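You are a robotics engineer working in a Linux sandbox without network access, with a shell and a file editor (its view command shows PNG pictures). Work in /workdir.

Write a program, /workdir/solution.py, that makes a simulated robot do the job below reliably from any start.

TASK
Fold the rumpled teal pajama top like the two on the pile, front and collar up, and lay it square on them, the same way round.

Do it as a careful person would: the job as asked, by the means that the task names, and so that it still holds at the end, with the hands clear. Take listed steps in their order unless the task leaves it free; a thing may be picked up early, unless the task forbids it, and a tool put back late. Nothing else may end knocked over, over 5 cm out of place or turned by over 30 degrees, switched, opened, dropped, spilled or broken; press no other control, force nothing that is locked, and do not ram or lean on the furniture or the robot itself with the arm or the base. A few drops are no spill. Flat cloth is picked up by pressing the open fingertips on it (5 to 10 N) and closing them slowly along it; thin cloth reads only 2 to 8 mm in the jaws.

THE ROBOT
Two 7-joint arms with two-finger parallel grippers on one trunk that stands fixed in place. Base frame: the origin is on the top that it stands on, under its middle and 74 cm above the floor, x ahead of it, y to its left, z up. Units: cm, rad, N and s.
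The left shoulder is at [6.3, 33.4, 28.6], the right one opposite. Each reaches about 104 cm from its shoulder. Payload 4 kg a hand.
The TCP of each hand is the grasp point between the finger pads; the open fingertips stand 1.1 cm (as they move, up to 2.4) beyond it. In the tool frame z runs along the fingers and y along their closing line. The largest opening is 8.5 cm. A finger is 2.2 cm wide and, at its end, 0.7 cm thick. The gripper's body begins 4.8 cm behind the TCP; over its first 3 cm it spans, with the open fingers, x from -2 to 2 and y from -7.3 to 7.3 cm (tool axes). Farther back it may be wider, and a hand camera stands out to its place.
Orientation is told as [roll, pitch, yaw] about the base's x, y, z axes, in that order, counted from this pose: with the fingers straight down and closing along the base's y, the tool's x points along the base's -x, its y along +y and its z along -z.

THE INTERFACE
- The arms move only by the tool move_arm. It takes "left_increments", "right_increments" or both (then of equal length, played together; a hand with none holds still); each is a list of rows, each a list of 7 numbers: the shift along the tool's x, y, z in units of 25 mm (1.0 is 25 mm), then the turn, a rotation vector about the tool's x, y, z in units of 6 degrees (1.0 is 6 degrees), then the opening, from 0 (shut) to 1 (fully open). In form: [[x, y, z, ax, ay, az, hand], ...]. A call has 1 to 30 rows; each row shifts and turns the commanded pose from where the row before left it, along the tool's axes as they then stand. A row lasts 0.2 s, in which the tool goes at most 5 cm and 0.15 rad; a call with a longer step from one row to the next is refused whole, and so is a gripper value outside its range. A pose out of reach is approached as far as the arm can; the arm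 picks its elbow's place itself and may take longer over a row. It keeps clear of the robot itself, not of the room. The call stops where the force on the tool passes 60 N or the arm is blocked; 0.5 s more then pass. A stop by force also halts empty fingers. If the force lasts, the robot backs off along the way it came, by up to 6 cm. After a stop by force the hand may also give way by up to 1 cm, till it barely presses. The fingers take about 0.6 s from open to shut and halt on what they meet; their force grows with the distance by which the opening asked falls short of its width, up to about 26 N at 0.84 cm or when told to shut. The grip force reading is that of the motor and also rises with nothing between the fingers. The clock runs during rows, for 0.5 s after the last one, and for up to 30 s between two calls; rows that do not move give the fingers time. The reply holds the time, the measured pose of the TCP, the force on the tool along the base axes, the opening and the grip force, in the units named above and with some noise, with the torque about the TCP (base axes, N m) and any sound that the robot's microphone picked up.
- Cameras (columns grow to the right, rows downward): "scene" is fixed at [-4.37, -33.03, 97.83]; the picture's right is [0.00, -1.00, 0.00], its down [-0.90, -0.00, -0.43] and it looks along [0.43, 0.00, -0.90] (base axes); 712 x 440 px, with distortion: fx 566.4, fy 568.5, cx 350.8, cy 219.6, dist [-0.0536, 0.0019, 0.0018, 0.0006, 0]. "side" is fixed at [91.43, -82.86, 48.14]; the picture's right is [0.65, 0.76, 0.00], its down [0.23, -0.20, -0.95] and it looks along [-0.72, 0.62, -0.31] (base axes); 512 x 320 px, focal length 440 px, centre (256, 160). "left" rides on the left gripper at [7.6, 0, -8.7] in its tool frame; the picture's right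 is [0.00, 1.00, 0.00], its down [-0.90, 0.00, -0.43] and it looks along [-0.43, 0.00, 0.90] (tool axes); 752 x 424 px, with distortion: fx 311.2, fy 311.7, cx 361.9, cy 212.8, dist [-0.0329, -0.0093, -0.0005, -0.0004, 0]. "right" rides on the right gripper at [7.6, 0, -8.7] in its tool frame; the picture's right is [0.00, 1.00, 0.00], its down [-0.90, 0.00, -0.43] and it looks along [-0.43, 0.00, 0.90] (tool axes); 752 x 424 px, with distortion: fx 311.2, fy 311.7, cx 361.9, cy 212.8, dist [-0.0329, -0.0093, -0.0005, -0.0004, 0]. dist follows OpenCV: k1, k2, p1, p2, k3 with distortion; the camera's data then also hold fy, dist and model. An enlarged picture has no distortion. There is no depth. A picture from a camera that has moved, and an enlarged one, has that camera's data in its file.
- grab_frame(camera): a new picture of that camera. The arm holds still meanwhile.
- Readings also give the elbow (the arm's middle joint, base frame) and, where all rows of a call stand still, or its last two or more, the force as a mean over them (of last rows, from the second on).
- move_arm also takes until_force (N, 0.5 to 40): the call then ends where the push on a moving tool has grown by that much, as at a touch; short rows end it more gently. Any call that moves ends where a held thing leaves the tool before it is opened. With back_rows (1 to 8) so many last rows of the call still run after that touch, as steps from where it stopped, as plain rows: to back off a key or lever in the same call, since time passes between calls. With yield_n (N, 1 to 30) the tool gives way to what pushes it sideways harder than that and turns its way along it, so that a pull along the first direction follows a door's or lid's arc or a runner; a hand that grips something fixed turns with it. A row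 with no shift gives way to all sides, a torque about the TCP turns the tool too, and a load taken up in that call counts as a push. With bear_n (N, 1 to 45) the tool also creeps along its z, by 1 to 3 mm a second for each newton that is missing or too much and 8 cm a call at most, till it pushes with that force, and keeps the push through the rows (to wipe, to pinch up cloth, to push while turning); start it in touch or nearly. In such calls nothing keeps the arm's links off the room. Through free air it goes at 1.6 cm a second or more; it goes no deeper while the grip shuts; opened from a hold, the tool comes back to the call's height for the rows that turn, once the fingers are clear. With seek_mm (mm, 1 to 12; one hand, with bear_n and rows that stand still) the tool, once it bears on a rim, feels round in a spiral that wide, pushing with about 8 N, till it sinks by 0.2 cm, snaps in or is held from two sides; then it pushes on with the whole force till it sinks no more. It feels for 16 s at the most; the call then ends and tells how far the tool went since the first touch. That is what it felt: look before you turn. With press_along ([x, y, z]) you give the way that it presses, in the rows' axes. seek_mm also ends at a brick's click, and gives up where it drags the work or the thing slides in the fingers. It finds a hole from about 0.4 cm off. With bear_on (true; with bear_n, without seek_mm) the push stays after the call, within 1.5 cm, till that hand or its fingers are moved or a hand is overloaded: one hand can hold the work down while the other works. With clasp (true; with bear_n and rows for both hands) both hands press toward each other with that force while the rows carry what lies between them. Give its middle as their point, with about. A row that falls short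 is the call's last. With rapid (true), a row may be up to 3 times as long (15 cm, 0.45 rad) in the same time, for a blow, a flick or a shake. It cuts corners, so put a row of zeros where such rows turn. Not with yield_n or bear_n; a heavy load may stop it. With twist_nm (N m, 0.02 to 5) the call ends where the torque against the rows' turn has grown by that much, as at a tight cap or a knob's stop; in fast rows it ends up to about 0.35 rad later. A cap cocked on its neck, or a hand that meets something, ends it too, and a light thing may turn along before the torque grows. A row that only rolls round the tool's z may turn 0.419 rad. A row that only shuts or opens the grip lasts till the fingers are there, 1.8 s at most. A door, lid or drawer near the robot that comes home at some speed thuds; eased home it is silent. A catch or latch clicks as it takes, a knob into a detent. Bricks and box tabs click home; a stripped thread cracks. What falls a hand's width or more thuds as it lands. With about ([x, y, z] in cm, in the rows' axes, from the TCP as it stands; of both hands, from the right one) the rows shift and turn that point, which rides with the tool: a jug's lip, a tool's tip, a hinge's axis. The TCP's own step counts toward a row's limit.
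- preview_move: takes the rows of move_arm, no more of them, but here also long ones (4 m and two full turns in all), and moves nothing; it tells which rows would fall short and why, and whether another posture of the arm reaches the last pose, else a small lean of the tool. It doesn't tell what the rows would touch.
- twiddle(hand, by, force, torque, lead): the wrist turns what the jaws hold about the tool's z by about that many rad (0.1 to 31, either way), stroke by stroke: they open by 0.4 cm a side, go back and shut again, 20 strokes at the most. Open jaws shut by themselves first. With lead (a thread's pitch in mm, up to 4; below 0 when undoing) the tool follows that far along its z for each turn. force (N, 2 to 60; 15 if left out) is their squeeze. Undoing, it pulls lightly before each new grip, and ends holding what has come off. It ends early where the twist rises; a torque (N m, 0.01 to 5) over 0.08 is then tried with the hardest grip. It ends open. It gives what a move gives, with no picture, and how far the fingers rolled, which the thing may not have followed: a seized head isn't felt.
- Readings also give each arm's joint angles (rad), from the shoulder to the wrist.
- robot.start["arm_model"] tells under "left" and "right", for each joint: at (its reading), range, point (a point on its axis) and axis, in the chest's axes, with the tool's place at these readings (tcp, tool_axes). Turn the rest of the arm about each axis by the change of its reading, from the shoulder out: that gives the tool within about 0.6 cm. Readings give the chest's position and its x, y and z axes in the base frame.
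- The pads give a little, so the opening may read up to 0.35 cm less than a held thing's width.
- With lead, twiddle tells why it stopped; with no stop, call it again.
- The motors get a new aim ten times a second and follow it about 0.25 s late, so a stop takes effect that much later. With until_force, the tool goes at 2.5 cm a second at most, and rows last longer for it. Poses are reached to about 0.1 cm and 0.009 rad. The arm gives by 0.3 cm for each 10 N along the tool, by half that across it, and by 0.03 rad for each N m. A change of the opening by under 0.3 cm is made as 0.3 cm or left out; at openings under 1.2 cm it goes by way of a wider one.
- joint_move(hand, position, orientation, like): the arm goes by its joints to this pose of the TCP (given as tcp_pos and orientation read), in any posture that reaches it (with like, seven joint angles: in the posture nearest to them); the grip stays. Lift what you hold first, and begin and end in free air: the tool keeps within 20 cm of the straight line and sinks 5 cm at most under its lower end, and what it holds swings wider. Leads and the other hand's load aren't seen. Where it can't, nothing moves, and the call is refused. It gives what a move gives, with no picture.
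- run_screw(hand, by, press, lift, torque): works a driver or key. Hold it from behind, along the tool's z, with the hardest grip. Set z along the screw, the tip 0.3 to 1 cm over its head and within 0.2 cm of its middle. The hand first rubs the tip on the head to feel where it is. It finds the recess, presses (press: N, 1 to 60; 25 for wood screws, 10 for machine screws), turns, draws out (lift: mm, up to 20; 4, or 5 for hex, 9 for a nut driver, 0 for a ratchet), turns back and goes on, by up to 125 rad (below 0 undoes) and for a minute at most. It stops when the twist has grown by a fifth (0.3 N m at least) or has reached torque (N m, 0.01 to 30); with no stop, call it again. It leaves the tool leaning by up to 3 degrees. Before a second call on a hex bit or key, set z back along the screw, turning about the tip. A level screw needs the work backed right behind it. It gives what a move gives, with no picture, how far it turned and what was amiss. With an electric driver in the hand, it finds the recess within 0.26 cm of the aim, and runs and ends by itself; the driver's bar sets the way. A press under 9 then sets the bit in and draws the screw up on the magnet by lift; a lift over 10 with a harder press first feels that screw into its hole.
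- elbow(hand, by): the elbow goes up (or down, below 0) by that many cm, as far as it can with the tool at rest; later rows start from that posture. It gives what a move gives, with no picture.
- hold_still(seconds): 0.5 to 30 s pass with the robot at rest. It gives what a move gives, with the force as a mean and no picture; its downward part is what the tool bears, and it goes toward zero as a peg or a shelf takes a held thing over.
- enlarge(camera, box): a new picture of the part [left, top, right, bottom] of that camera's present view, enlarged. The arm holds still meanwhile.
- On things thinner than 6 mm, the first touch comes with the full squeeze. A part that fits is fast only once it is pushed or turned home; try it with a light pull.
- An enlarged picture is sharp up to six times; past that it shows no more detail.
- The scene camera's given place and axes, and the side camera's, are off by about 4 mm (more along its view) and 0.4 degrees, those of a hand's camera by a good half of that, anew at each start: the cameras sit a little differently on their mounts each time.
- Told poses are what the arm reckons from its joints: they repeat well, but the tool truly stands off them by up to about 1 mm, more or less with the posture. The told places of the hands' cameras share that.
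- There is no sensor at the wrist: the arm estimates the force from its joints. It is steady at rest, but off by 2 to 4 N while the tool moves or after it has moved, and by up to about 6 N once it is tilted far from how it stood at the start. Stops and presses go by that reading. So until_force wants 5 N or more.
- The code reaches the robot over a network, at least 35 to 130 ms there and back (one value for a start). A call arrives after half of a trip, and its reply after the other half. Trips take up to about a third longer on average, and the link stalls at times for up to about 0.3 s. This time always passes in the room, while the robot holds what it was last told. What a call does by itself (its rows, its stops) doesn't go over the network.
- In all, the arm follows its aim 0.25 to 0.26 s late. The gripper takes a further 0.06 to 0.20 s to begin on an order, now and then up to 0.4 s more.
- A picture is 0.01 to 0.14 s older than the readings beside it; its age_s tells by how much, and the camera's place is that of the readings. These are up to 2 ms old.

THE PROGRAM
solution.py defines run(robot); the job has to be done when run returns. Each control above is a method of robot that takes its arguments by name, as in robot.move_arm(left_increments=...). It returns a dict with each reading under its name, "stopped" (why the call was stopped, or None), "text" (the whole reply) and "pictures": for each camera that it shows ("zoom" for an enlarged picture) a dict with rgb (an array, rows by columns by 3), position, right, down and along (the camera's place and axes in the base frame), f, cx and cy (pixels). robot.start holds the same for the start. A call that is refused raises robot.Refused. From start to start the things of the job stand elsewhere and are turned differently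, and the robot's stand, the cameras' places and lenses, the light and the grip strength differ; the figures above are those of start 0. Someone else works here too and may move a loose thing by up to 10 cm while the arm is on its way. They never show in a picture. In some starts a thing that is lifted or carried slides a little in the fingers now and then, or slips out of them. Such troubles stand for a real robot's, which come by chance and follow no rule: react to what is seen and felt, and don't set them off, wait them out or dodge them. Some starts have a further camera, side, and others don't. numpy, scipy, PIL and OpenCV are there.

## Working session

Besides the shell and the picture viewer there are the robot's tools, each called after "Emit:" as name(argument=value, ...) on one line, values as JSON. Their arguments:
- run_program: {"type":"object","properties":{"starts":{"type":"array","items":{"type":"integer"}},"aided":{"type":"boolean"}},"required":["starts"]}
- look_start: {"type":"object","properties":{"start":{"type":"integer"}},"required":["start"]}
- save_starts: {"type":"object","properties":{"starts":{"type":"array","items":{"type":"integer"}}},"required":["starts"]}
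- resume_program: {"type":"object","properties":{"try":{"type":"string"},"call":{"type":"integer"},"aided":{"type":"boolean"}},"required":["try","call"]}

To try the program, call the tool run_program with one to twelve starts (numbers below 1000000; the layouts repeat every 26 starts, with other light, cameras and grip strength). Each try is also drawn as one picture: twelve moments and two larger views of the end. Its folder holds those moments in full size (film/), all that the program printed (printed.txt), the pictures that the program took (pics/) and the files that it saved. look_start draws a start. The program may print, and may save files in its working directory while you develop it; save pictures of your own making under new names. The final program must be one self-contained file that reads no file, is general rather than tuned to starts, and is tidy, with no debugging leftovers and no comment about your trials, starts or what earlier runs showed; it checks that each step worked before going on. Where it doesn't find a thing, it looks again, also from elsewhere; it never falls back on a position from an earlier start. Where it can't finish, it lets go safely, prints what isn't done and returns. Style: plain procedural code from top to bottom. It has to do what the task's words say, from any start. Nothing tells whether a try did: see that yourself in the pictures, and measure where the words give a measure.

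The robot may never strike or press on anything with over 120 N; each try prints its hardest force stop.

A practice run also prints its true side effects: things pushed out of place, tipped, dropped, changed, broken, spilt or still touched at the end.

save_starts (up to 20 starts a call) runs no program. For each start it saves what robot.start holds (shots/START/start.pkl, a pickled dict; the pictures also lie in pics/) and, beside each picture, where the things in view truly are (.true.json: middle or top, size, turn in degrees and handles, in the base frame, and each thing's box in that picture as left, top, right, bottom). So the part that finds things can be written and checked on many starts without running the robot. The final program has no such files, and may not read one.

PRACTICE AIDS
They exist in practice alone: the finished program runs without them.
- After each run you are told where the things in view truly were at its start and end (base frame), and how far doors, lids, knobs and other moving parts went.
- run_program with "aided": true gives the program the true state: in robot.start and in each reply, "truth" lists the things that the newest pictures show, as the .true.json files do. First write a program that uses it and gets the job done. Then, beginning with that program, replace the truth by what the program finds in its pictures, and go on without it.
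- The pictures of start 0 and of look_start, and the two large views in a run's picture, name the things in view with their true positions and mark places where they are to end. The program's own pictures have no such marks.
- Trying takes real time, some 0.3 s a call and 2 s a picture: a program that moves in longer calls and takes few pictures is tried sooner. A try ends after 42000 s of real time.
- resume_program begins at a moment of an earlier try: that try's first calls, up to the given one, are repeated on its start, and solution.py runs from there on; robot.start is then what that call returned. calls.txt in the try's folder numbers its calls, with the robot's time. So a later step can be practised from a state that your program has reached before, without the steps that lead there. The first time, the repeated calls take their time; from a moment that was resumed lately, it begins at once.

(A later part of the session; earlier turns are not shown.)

View /tmp/a.jpg

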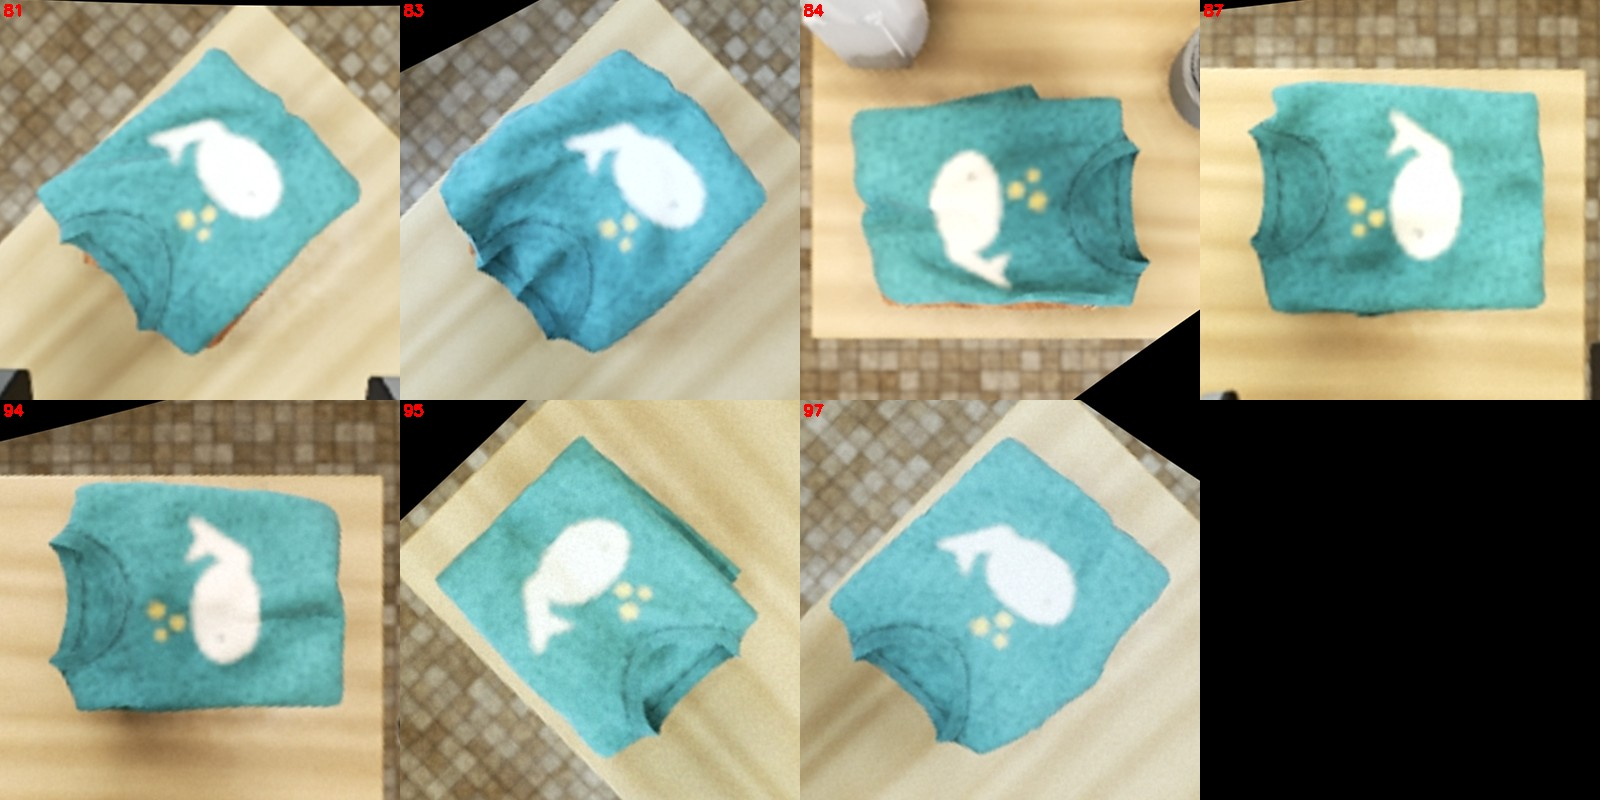

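```bash
cd /workdir/dev; ls; wc -l core.py see.py act.py plan.py steps.py; cat build.py; cat extra.py
```

```text
__pycache__
act.py
acts.py
addside.py
build.py
cling.py
core.py
cut.py
dbg.py
ed.py
exp.py
extra.py
fin.py
flats.py
land.py
lay.py
lib.py
lib_old.py
meet.py
mock.py
mosaic.py
notes.sh
plan.py
pst.py
res.sh
see.py
seq.py
show.py
steps.py
t1.py
t10.py
t11.py
t12.py
t13.py
t14.py
t15.py
t2.py
t3.py
t4.py
t5.py
t6.py
t7.py
t8.py
t9.py
tops.py
tw.py
ucalls.py
useq.py
ust.py
viz.py
worlds.pkl
x.py
x1.py
x2.py
x_full.py
xh.py
  225 core.py
  275 see.py
  130 act.py
  261 plan.py
  399 steps.py
 1290 total
import sys,re
mode=sys.argv[1] if len(sys.argv)>1 else 'dev'
parts=[]
for n in ('core','see','act','plan','steps'):
    s=open(f'/workdir/dev/{n}.py').read()
    if '#---\n' in s: s=s.split('#---\n',1)[1]
    if mode=='final': s='\n'.join(l for l in s.split('\n') if '#dbg' not in l)
    parts.append(s.strip('\n'))
out='\n\n\n'.join(parts)+'\n'
if mode!='final':
    out+='''

import sys; sys.path.insert(0,'/workdir/dev')
from dbg import *
_run=run
def run(robot): _run(Spy(robot))
'''
    if len(sys.argv)>2: out+=open(sys.argv[2]).read()
open('/workdir/solution.py','w').write(out);compile(out,'s','exec');print(len(out.split('\n')),'lines')
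LIFTS=20
```

```bash
cd /workdir/dev; cat core.py see.py
```

```text
from functools import lru_cache
from itertools import combinations, permutations
from types import SimpleNamespace

import cv2
import numpy as np
from numpy.linalg import norm
from scipy import ndimage
from scipy.optimize import least_squares
from scipy.spatial.transform import Rotation

HANDS = ("left", "right")
OTHER = {"left": "right", "right": "left"}
SHOULDER = {"left": np.array([6.0, 33.0, 28.6]), "right": np.array([6.0, -33.0, 28.6])}
FEET = (np.zeros(2), SHOULDER["left"][:2], SHOULDER["right"][:2])
BRACKET, MAST_SLOPE = np.array([5.0, 0.0, 10.0]), np.array([-0.23, 0.0])
UPPER_ARM, FOREARM, HAND, TIP = 42.1, 31.4, 33.3, 2.33
CAMERA_AT, CAMERA_TILT = np.array([7.6, 0.0, -8.7 - TIP]), 25.5
DOWN = np.diag([-1.0, 1.0, -1.0])
OPEN, HOVER = 8.5, 11


def unit(v):
    return np.asarray(v, float) / max(norm(v), 1e-9)


def way(degrees):
    return np.stack([np.cos(np.radians(degrees)), np.sin(np.radians(degrees))], -1)


def angle(v):
    return np.degrees(np.arctan2(v[..., 1], v[..., 0]))


def nearest(a, reference, period=180):
    return (a - reference + period / 2) % period - period / 2 + reference


def bearing(hand, p):
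    return angle(np.asarray(p[:2]) - SHOULDER[hand][:2])


def tool_axes(pose):
    lean = Rotation.from_rotvec([pose[6], -pose[5], 0], degrees=True)
    return (lean * Rotation.from_euler("z", pose[3], degrees=True)).as_matrix() @ DOWN


def tcp(pose):
    return pose[:3] - TIP * tool_axes(pose)[:, 2]


def read_pose(reply, hand, gap, yaw=None):
    axes = Rotation.from_euler("xyz", reply[hand + "_orientation"]).as_matrix() @ DOWN
    tip = np.array(reply[hand + "_tcp_pos"]) + TIP * axes[:, 2]
    lean = unit(axes[:2, 2]) * np.degrees(np.arccos(np.clip(-axes[2, 2], -1, 1)))
    upright = Rotation.from_rotvec([lean[1], -lean[0], 0], degrees=True).as_matrix().T @ axes @ DOWN
    if yaw is None:
        roll = np.degrees(reply[hand + "_joint angles"][6])
        yaw = bearing(hand, tip) + 180 + (roll if hand == "right" else -roll)
    return np.array([*tip, nearest(angle(upright[:, 0]), yaw, 360), gap, *lean])


def arm_shape(hand, point, leans):
    """For each lean: how far the arm is past its limits, and points along its links."""
    size = np.radians(norm(leans, axis=1))[:, None]
    axis = np.hstack([np.radians(leans) * np.sinc(size / np.pi), -np.cos(size)])
    wrist = point[..., :3] - HAND * axis
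    arm = wrist - SHOULDER[hand]
    span, out = norm(arm, axis=1), norm(arm[:, :2], axis=1) + 1e-6
    d = np.clip(span, 20, 73)
    rise = np.arctan2(out, arm[:, 2]) - np.arccos((d * d + UPPER_ARM**2 - FOREARM**2) / (2 * d * UPPER_ARM))
    elbow = SHOULDER[hand] + UPPER_ARM * np.column_stack([arm[:, :2] * (np.sin(rise) / out)[:, None], np.cos(rise)])
    bend = np.degrees(np.arccos(np.clip(np.sum((wrist - elbow) * axis, 1) / norm(wrist - elbow, axis=1), -1, 1)))
    links = [elbow + (SHOULDER[hand] - elbow) * t for t in (0.67, 0.33)] + [elbow + (wrist - elbow) * t for t in (0, 0.33, 0.67, 1)]
    links = np.stack(links + [point[..., :3] - axis * t for t in (23, 13)], 1)
    mast = norm(links[..., :2] - (links[..., 2:] - BRACKET[2]) * MAST_SLOPE, axis=2).min(1)
    feet = np.minimum(*(norm(links[:, -3:, :2] - SHOULDER[h][:2], axis=2).min(1) for h in HANDS))
    tip = np.minimum(*(norm(point[..., :2] - SHOULDER[h][:2], axis=-1) for h in HANDS))
    excess = [26.5 - span, span - 70.5, 11 - out, (bend - 106) / 3, (abs(angle(arm)) - 165) / 3, 0 * span]
    excess += [11 - mast, 9 - norm(links[:, -1] - BRACKET, axis=1), 14 - feet, 10.5 - tip + 0 * span]
    if point.shape[-1] > 4:
        ahead = np.append(way(point[3]), 0)
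        camera = point[:3] + CAMERA_AT[2] * axis - CAMERA_AT[0] * (ahead - axis * (axis @ ahead)[:, None])
        excess += [10.5 - norm(camera[:, :2] - SHOULDER[h][:2], axis=1) for h in HANDS]
    return np.maximum.reduce(excess), links


LEANS = np.array([[0, 0]] + [r * way(a) for r in range(5, 70, 5) for a in range(0, 360, 15)], float)


def choose_leans(points, before=None, level=False):
    """Leans that keep the arms within their limits and apart; and a cost, mostly the cm still amiss."""
    options, cost, links = {}, {}, {}
    for hand, point in points.items():
        options[hand] = np.outer(np.arange(-60, 61, 3.0), way(point[3])) if level else LEANS
        excess, links[hand] = arm_shape(hand, point, options[hand])
        if level:
            links[hand] = np.hstack([links[hand], arm_shape(hand, point[:3] + [0, 0, HOVER], options[hand])[1]])
        cost[hand] = np.sum(options[hand] ** 2, 1) / 400 + 5 * excess
        if before:
            cost[hand] += np.sum((options[hand] - before[hand]) ** 2, 1) / 400
    if len(points) == 1:
        best = np.argmin(cost[hand])
        return {hand: options[hand][best]}, cost[hand][best] / 5
    few = {hand: np.argsort(cost[hand])[:80] for hand in HANDS}
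    a, b = (links[hand][few[hand]].reshape(-1, 3) for hand in HANDS)
    apart = np.sqrt(np.maximum(np.sum(a * a, 1)[:, None] + np.sum(b * b, 1) - 2 * a @ b.T, 0))
    count = links["left"].shape[1]
    crowd = np.maximum(18 - apart.reshape(len(few["left"]), count, -1, count).min((1, 3)), 0)
    total = cost["left"][few["left"], None] + cost["right"][few["right"]] + 2 * crowd
    i, j = np.unravel_index(np.argmin(total), total.shape)
    best = {"left": few["left"][i], "right": few["right"][j]}
    return {h: options[h][best[h]] for h in HANDS}, total[i, j] / 5


def play(rig, poses):
    """Takes the hands through their lists of poses together. True if they got to the end."""
    goals = [dict(zip(poses, goal)) for goal in zip(*poses.values())]
    for _ in range(10):
        now = {hand: rig.pose[hand] for hand in poses}
        rows = {hand: [] for hand in poses}
        for _ in range(30):
            change = {hand: goals[0][hand] - now[hand] for hand in poses}
            parts = 1 + int(max(max(norm(c[:3]) / 4.5 + norm(c[5:]) / 90, (abs(c[3]) + norm(c[5:])) / 8) for c in change.values()))
            for hand in poses:
                pose, axes = now[hand] + change[hand] / parts, tool_axes(now[hand])
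                shift = axes.T @ (tcp(pose) - tcp(now[hand])) / 2.5
                spin = Rotation.from_matrix(axes.T @ tool_axes(pose)).as_rotvec(degrees=True) / 6
                rows[hand].append([*shift.tolist(), *spin.tolist(), float(np.clip(pose[4] / OPEN, 0, 1))])
                now[hand] = pose
            goals = goals[1:] if parts == 1 else goals
            if not goals:
                break
        rig.reply = rig.robot.move_arm(**{hand + "_increments": rows[hand] for hand in poses})
        real = {hand: read_pose(rig.reply, hand, now[hand][4], now[hand][3]) for hand in poses}
        if rig.reply["stopped"]:
            rig.pose.update({hand: shifted(real[hand], gap=0 if holds(rig, hand) else rig.reply[hand + "_finger_gap"]) for hand in poses})
            return False
        short = max(norm(real[hand][:3] - now[hand][:3]) for hand in poses) > 1.5
        rig.pose.update(real if short or "out of reach" in rig.reply["text"] else now)
        if not goals:
            return not short
    return False


def holds(rig, hand):
    return 0.06 < rig.reply[hand + "_finger_gap"] < 1.8 and rig.reply[hand + "_grasp_force"] > 1.5


def glide(rig, paths):
    """Moves along lists of points [x, y, z, yaw, gap], with the leans that the arms need."""
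    now = {hand: rig.pose[hand] for hand in paths}
    poses = {hand: [] for hand in paths}
    for k in range(len(next(iter(paths.values())))):
        start = {hand: now[hand][:5] for hand in paths}
        n = int(max(norm(paths[hand][k][:3] - start[hand][:3]) for hand in paths) / 13) + 1
        for i in range(1, n + 1):
            points = {hand: start[hand] + (paths[hand][k] - start[hand]) * i / n for hand in paths}
            leans, _ = choose_leans(points, {hand: now[hand][5:] for hand in paths})
            for hand in paths:
                now[hand] = np.array([*points[hand], *leans[hand]])
                now[hand][3] = np.clip(now[hand][3], *(bearing(hand, now[hand]) + [25, 335]))
                poses[hand].append(now[hand])
    return play(rig, poses)


def shifted(pose, shift=(0, 0), rise=0.0, gap=None):
    return pose + [shift[0], shift[1], rise, 0, 0 if gap is None else gap - pose[4], 0, 0]


def finger_yaw(hand, p, inward, turn=0):
    """The yaw that closes the fingers along `inward` and leaves the wrist room for a later turn."""
    return nearest(angle(inward) + 90, bearing(hand, p) + 180 - turn / 2)


def view_pose(hand, target, height):
    """The pose from which the hand's camera has the target clear of the fingers, from as nearly above as it can."""
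    out = way(bearing(hand, target))
    best = None
    for slant in np.arange(-24, 56, 2.0):
        pose = np.array([0, 0, 0, angle(out) + 180, OPEN, *(out * (slant - 11 + CAMERA_TILT))])
        pose[:3] = [*(target - out * height * np.tan(np.radians(slant))), height] - tool_axes(pose) @ CAMERA_AT
        cost = abs(slant) + 20 * arm_shape(hand, pose, pose[None, 5:])[0][0]
        if best is None or cost < best[0]:
            best = cost, pose
    return best[1]


def by_joints(rig, hand, pose):
    """Takes an empty hand to a pose by its joints, which also brings the elbow back up. False if there is no way."""
    side = 1 if hand == "right" else -1
    turn = bearing(hand, pose)
    like = [side * np.radians(turn), 0.3, 0, 1.5, 0, 1.0, side * np.radians(nearest(pose[3] - turn - 180, 0, 360))]
    orientation = Rotation.from_matrix(tool_axes(pose) @ DOWN).as_euler("xyz")
    try:
        rig.reply = rig.robot.joint_move(hand=hand, position=tcp(pose).tolist(), orientation=orientation.tolist(), like=[float(q) for q in like])
    except rig.robot.Refused:
        return False
    rig.pose[hand] = np.array([*pose[:3], nearest(pose[3], turn + 180, 360), rig.pose[hand][4], *pose[5:]])
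    if rig.reply["stopped"]:
        rig.pose[hand] = read_pose(rig.reply, hand, rig.pose[hand][4])
    return not rig.reply["stopped"]


def tucked(hand, toward):
    """A pose close to the shoulder, in which the arm can turn past the mast and the other arm."""
    turn = np.clip(bearing(hand, toward), -160, 160)
    return np.array([*(SHOULDER[hand][:2] + 19 * way(turn)), 32, turn + 180, OPEN, 0, 0])


def swing(rig, hand, pose):
    """Takes an empty hand to a pose, if need be by drawing the arm in first or from beside. False if there is no way."""
    beside = shifted(pose, 14 * unit(pose[:2] - rig.pose[OTHER[hand]][:2]), 5)
    for detour in ([], [tucked(hand, rig.pose[hand]), tucked(hand, pose)]):
        for stop in detour:
            by_joints(rig, hand, stop)
        if by_joints(rig, hand, pose):
            return True
        if by_joints(rig, hand, beside):
            break
    return play(rig, {hand: [pose]})


def note(rig, *a):  #dbg
    rig.robot.say(">>", *[np.round(x, 2) if isinstance(x, (float, np.ndarray)) else x for x in a])  #dbg
from core import *
from scipy import ndimage
from scipy.optimize import least_squares
#---
SCALE, ORIGIN = 3, np.array([-60.0, -110.0])
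GRID = np.stack(np.mgrid[0:540, 0:660], -1) / SCALE + ORIGIN
PILE_TOP, PILE_SEEN, FOLDED, NECK_RISE = 4.2, (17.7, 21.3), (18.9, 22.9), 1.0


def at(frame, points):
    """Base coordinates of points [across, along] of a frame [x, y, heading]."""
    frame, points = np.asarray(frame, float), np.asarray(points, float)
    return frame[..., :2] + points[..., :1] * way(frame[..., 2] - 90) + points[..., 1:] * way(frame[..., 2])


def within(frame, points):
    return (points - frame[:2]) @ np.transpose([way(frame[2] - 90), way(frame[2])])


def line(corners, step=1.0):
    corners = np.asarray(corners, float)
    legs = [np.linspace(a, b, int(norm(b - a) / step) + 2)[:-1] for a, b in zip(corners, corners[1:])]
    return np.vstack(legs + [corners[-1:]])


def box(width, length):
    return np.array([[-1, -1], [1, -1], [1, 1], [-1, 1], [-1, -1]]) * [width / 2, length / 2]


def sample(field, points):
    return ndimage.map_coordinates(field, np.moveaxis((points - ORIGIN) * SCALE, -1, 0), order=1, mode="nearest")


def paint(corners):
    cells = np.round((corners - ORIGIN)[:, ::-1] * SCALE * 8).astype(np.int32)
    return cv2.fillPoly(np.zeros(GRID.shape[:2], np.uint8), [cells], 1, shift=3) > 0


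def distance(mask):
    """How far each cell is outside the mask, in cm; below zero inside it."""
    outside, inside = (cv2.distanceTransform(m.astype(np.uint8), cv2.DIST_L2, 5) for m in (~mask, mask))
    return np.clip(np.where(mask, 0.5 - inside, outside - 0.5) / SCALE, -300, 300)


def grow(mask, cm):
    return distance(mask) < cm


def blur(field, cm):
    return cv2.GaussianBlur(field.astype(np.float32), (0, 0), cm * SCALE)


def largest(mask):
    labels, count = ndimage.label(mask)
    return ndimage.binary_fill_holes(labels == np.argmax(np.bincount(labels[mask]))) if count else mask


def area(mask):
    return mask.sum() / SCALE**2


def outline(mask):
    contours, _ = cv2.findContours(mask.astype(np.uint8), cv2.RETR_EXTERNAL, cv2.CHAIN_APPROX_NONE)
    return max(contours, key=len)[:, 0, ::-1] / SCALE + ORIGIN


def overhead(picture, z):
    """A hand's picture redrawn from above for things at height z, and how steeply it sees each cell (0: not at all)."""
    ray = np.dstack([GRID, np.full(GRID.shape[:2], z)]) - picture["position"]
    depth = np.maximum(ray @ picture["along"], 1)
    x, y = ray @ picture["right"] / depth, ray @ picture["down"] / depth
    k1, k2, p1, p2, k3 = picture.get("dist", np.zeros(5))
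    r = x * x + y * y
    bend = 1 + r * (k1 + r * (k2 + r * k3))
    u = picture["cx"] + picture["f"] * (x * bend + 2 * p1 * x * y + p2 * (r + 2 * x * x))
    v = picture["cy"] + picture.get("fy", picture["f"]) * (y * bend + 2 * p2 * x * y + p1 * (r + 2 * y * y))
    rows, columns = picture["rgb"].shape[:2]
    past_fingers = y < np.interp(abs(x), [0.29, 0.31, 0.47, 0.7], [0.6, 0.12, 0.12, 0.4])
    seen = past_fingers & (r < 2) & (u > 2) & (u < columns - 3) & (v > 2) & (v < rows - 3)
    seen &= ~robot_shadow(picture["position"], z)
    rgb = cv2.remap(picture["rgb"], u.astype(np.float32), v.astype(np.float32), cv2.INTER_LINEAR)
    return np.log(rgb.astype(np.float32) + 4), seen * -ray[..., 2] / norm(ray, axis=2)


def robot_shadow(eye, z):
    """The cells at height z that the robot's mast or the feet of its arms hide from the eye."""
    parts = [((0, 0, 0), (0, 0, 5), 5.2), ((-8.5, 0, 10), (6.5, 0, 10), 3.6), ((0, 0, 10), (*(80 * MAST_SLOPE), 90), 2.6)]
    parts += [((*foot, 0), (*foot, 90), 5) for foot in FEET[1:]]
    shadow = np.zeros(GRID.shape[:2], np.uint8)
    for start, end, radius in parts:
        for point in line([start, end]):
            if point[2] < eye[2] - 8:
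                scale = SCALE * (eye[2] - z) / (eye[2] - point[2])
                row, column = SCALE * (eye[:2] - ORIGIN) + scale * (point[:2] - eye[:2])
                cv2.circle(shadow, (round(column), round(row)), round(scale * radius), 1, -1)
    return shadow > 0


def is_teal(colour):
    red, green, blue = np.moveaxis(colour, -1, 0)
    return (green > red + 0.1) & (blue > red) & (green > blue - 0.25) & (green > 3.2)


def best_run(values):
    total = np.concatenate([[0], np.cumsum(values)])
    last = np.argmax(total - np.minimum.accumulate(total))
    return slice(last - np.argmin(total[last::-1]), last)


def find_table(pictures):
    """The rectangle that best holds the smooth, wood-coloured cells."""
    light, seen = [], []
    for picture in pictures:
        colour, steep = overhead(picture, 0)
        red, blue = blur(colour[..., 0] - colour[..., 1], 0.5), blur(colour[..., 2] - colour[..., 1], 0.5)
        gx, gy = np.gradient(blur(colour[..., 1], 0.4), 1 / SCALE)
        xx, xy, yy = blur(gx * gx, 1), blur(gx * gy, 1), blur(gy * gy, 1)
        mottle = (xx + yy - np.hypot(xx - yy, 2 * xy)) / 2
        wood = (mottle < 0.028**2) & (red > -0.02) & (red < 0.45) & (blue < -0.06) & (blue > -0.8) & (steep > 0.55)
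        light.append(np.where(wood, colour[..., 1], 0))
        cloth = grow(blur(is_teal(colour) & (red < -0.25), 2) > 0.6, 4)
        seen.append((steep > 0.55) & ~cloth)
    light = np.array(light)
    votes = np.sum(np.where(light > np.percentile(light[light > 0], 70) - 0.42, 1.5, -1) * seen, 0)
    votes = np.clip(2 * votes[::3, ::3], -1, 1.5).ravel()
    best = None
    for heading in range(90):
        frame = np.array([0, 0, heading])
        cells = np.histogram2d(*within(frame, GRID[::3, ::3].reshape(-1, 2)).T, 340, [[-170, 170]] * 2, weights=votes)[0]
        along = slice(170, 200)
        for _ in range(3):
            across = best_run(cells[:, along].sum(1))
            along = best_run(cells[across].sum(0))
        if best is None or cells[across, along].sum() > best[0]:
            a, b = [across.start - 170, across.stop - 170], [along.start - 170, along.stop - 170]
            best = cells[across, along].sum(), at(frame, [[a[i], b[j]] for i, j in ((0, 0), (1, 0), (1, 1), (0, 1))])
    return grow(paint(best[1]), 0.5)


def fit(field, shape, guess):
    """The frame that lays the shape's points best on the zero line of a distance field."""
    return least_squares(lambda frame: sample(field, at(frame, shape)), guess, loss="cauchy", f_scale=0.8, x_scale=[1, 1, 4]).x


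def misfit(field, shape, frame):
    return np.minimum(abs(sample(field, at(frame, shape))), 4).mean()


def redness(picture, table):
    """How much redder than the wood each cell on the table is at the pile's height; nan where it is not seen."""
    colour, steep = overhead(picture, PILE_TOP - 0.4)
    red = blur(colour @ [1, -0.7, 0], 0.3)
    seen = (steep > 0.55) & table
    wood = red[seen & (colour[..., 0] > colour[..., 2])]
    return np.where(seen, red - np.median(wood) if len(wood) > 3000 else 0, np.nan)


def spot_pile(pictures, table, ruled_out):
    red = np.array([redness(picture, table) for picture in pictures])
    red = np.nansum(np.clip(red, 0, 0.15), 0) / np.maximum(np.isfinite(red).sum(0), 1)
    return GRID.reshape(-1, 2)[np.argmax(blur(red, 5) * ~ruled_out)]


def find_pile(picture, table, near):
    """The frame of the pile's upper top, heading toward its collar; None if it isn't plainly there."""
    red = redness(picture, table)
    away = norm(GRID - near, axis=2)
    inner, outer = red[(away < 11) & (red > -0.15)], red[(away > 17) & (away < 28) & (red > -0.15)]
    if min(len(inner), len(outer)) < 500:
        return None
    orange = red > 0.45 * np.percentile(inner, 60) + 0.55 * np.median(outer)
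    top = largest(grow(~grow(~orange, 0.8), 0.8) & (away < 28))
    top = largest(~grow(~grow(top, 2.5), 2.5))
    whale = largest(~grow(~(top & ~orange), 1))
    if not 250 < area(top) < 480 or area(whale) < 8:
        return None
    middle, field, shape = GRID[top].mean(0), distance(top), line(box(*PILE_SEEN))
    heading = angle(middle - GRID[whale].mean(0))
    frame = min((fit(field, shape, [*middle, heading + turn]) for turn in (-15, 15)), key=lambda f: misfit(field, shape, f))
    if misfit(field, shape, frame) > 0.8 or abs(frame[2] - heading) > 40:
        return None
    return np.array([*at(frame, [0, NECK_RISE / 2]), frame[2]])


def find_top(pictures, table, z):
    """The teal top's outline and print, and the points at which it runs out of sight; None if it isn't seen."""
    colour, steep = overhead(pictures[0], z)
    for picture in pictures[1:]:
        other, steeper = overhead(picture, z)
        colour, steep = np.where((steeper > steep)[..., None], other, colour), np.maximum(steep, steeper)
    teal = (blur(is_teal(colour), 0.3) > 0.5) & (steep > 0.5) & grow(table, 3)
    core = largest(teal & (colour[..., 1] > colour[..., 0] + 0.25) & table)
    if area(core) < 60:
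        return None
    near = ndimage.binary_propagation(core, mask=grow(teal, 1.2))
    mask = largest(~grow(~grow(teal & near, 1.2), 1.2))
    white = (steep > 0.5) & ~teal & (colour[..., 0] > np.median(colour[core][:, 0]) + 0.35)
    rim = outline(mask)
    unseen = distance(steep <= 0.5)
    cut = rim[sample(unseen, rim) < 1]
    field = np.where((unseen < 1) & ~mask, 0, distance(mask))
    return SimpleNamespace(mask=mask, field=field, rim=rim, middle=GRID[mask].mean(0), white=white.astype(float), cut=cut, picture=pictures[0])


def inward(top, point, radius=4.0):
    """The way from a point of the outline into the cloth, and how much of the circle round it is cloth."""
    ring = np.array([r * way(a) for r in np.linspace(1, radius, 6) for a in range(0, 360, 10)])
    inside = sample(top.field, point + ring) < 0
    return unit(ring[inside].sum(0)), inside.mean()


def edge_along(top, start, direction):
    """Where a line from inside the cloth leaves it."""
    points = start + np.outer(np.arange(0, 40, 0.1), direction)
    return points[np.argmax(sample(top.field, points) >= 0)]


def fit_box(top, guess, size):
    """The frame and the size of the rectangle that fits the outline."""
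    shape = line(box(1, 1), 0.05)
    found = least_squares(lambda v: sample(top.field, at(v, shape * v[3:])), [*guess, *size],
                          loss="cauchy", f_scale=0.6, x_scale=[1, 1, 4, 1, 1]).x
    return found[:3], found[3:]


WHALE = range(25, 29)
HEM = line([(-15.9, 20), (-15.4, 0), (15.4, 0), (15.9, 20)])
SHOULDERS = line([(-14, 38.2), (-5.3, 42.5), (0, 41.4), (5.3, 42.5), (14, 38.2)])
COLLAR = SHOULDERS[abs(SHOULDERS[:, 0]) < 7.5]
SLEEVE_TOP = line([(13, 38.7), (18, 36.3)], 0.25)


def corners(top):
    return cv2.approxPolyDP(cv2.convexHull(top.rim.astype(np.float32)), 0.8, True)[:, 0].astype(float)


def find_hem(top):
    """The frame of the hem, heading toward the collar, if it and both sides lie straight; else None."""
    frames = []
    for p, q in permutations(corners(top), 2):
        heading = angle(q - p) + 90
        if abs(norm(q - p) - 30) < 6 and 9 < (top.middle - p) @ way(heading) < 26:
            frames.append(fit(top.field, HEM, [*(p + q) / 2, heading]))
    seen = distance(top.mask)
    frames = [frame for frame in frames if misfit(seen, HEM, frame) < (0.9 if area(top.mask) > 950 else 0.45) and within(frame, top.rim)[:, 1].min() > -2.5]
    return min(frames, key=lambda frame: misfit(seen, HEM, frame), default=None)


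def shows_print(top, frame, along):
    return sample(top.white, at(frame, [(a, b) for a in range(-4, 5) for b in along])).mean() > 0.3


def flat_frame(top, hem):
    """The frame of the top if its body lies flat from the corners of the hem to the shoulders; else None."""
    frame = fit(top.field, np.vstack([HEM, SHOULDERS]), hem)
    hem_corners = sample(top.field, at(frame, [(-15, 0.4), (15, 0.4)])).max()
    flat = max(misfit(top.field, shape, frame) for shape in (HEM, SHOULDERS)) < 1.1 and hem_corners < 2 and area(top.mask) > 1230
    return frame if flat else None


def shorter_sleeve(top, frame):
    across = within(frame, top.rim)[:, 0]
    return min(across.max(), -across.min())


def cuff_likeness(top, point):
    """Near 1 where a corner is one end of a straight edge as long as a cuff, with both its ends square; else 0."""
    best = 0
    for other in corners(top):
        if 6 < norm(other - point) < 11:
            middle, half = (point + other) / 2, norm(other - point) / 2 + 0.9
            frame = [*middle, nearest(angle(other - point) + 90, angle(top.middle - middle))]
            shape = np.array([(-half, 1.6), (half, 1.6), (-half / 2, 0), (0, 0), (half / 2, 0)])
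            best = max(best, 1 - abs(sample(top.field, at(frame, shape))).max() / 1.3)
    return best
```

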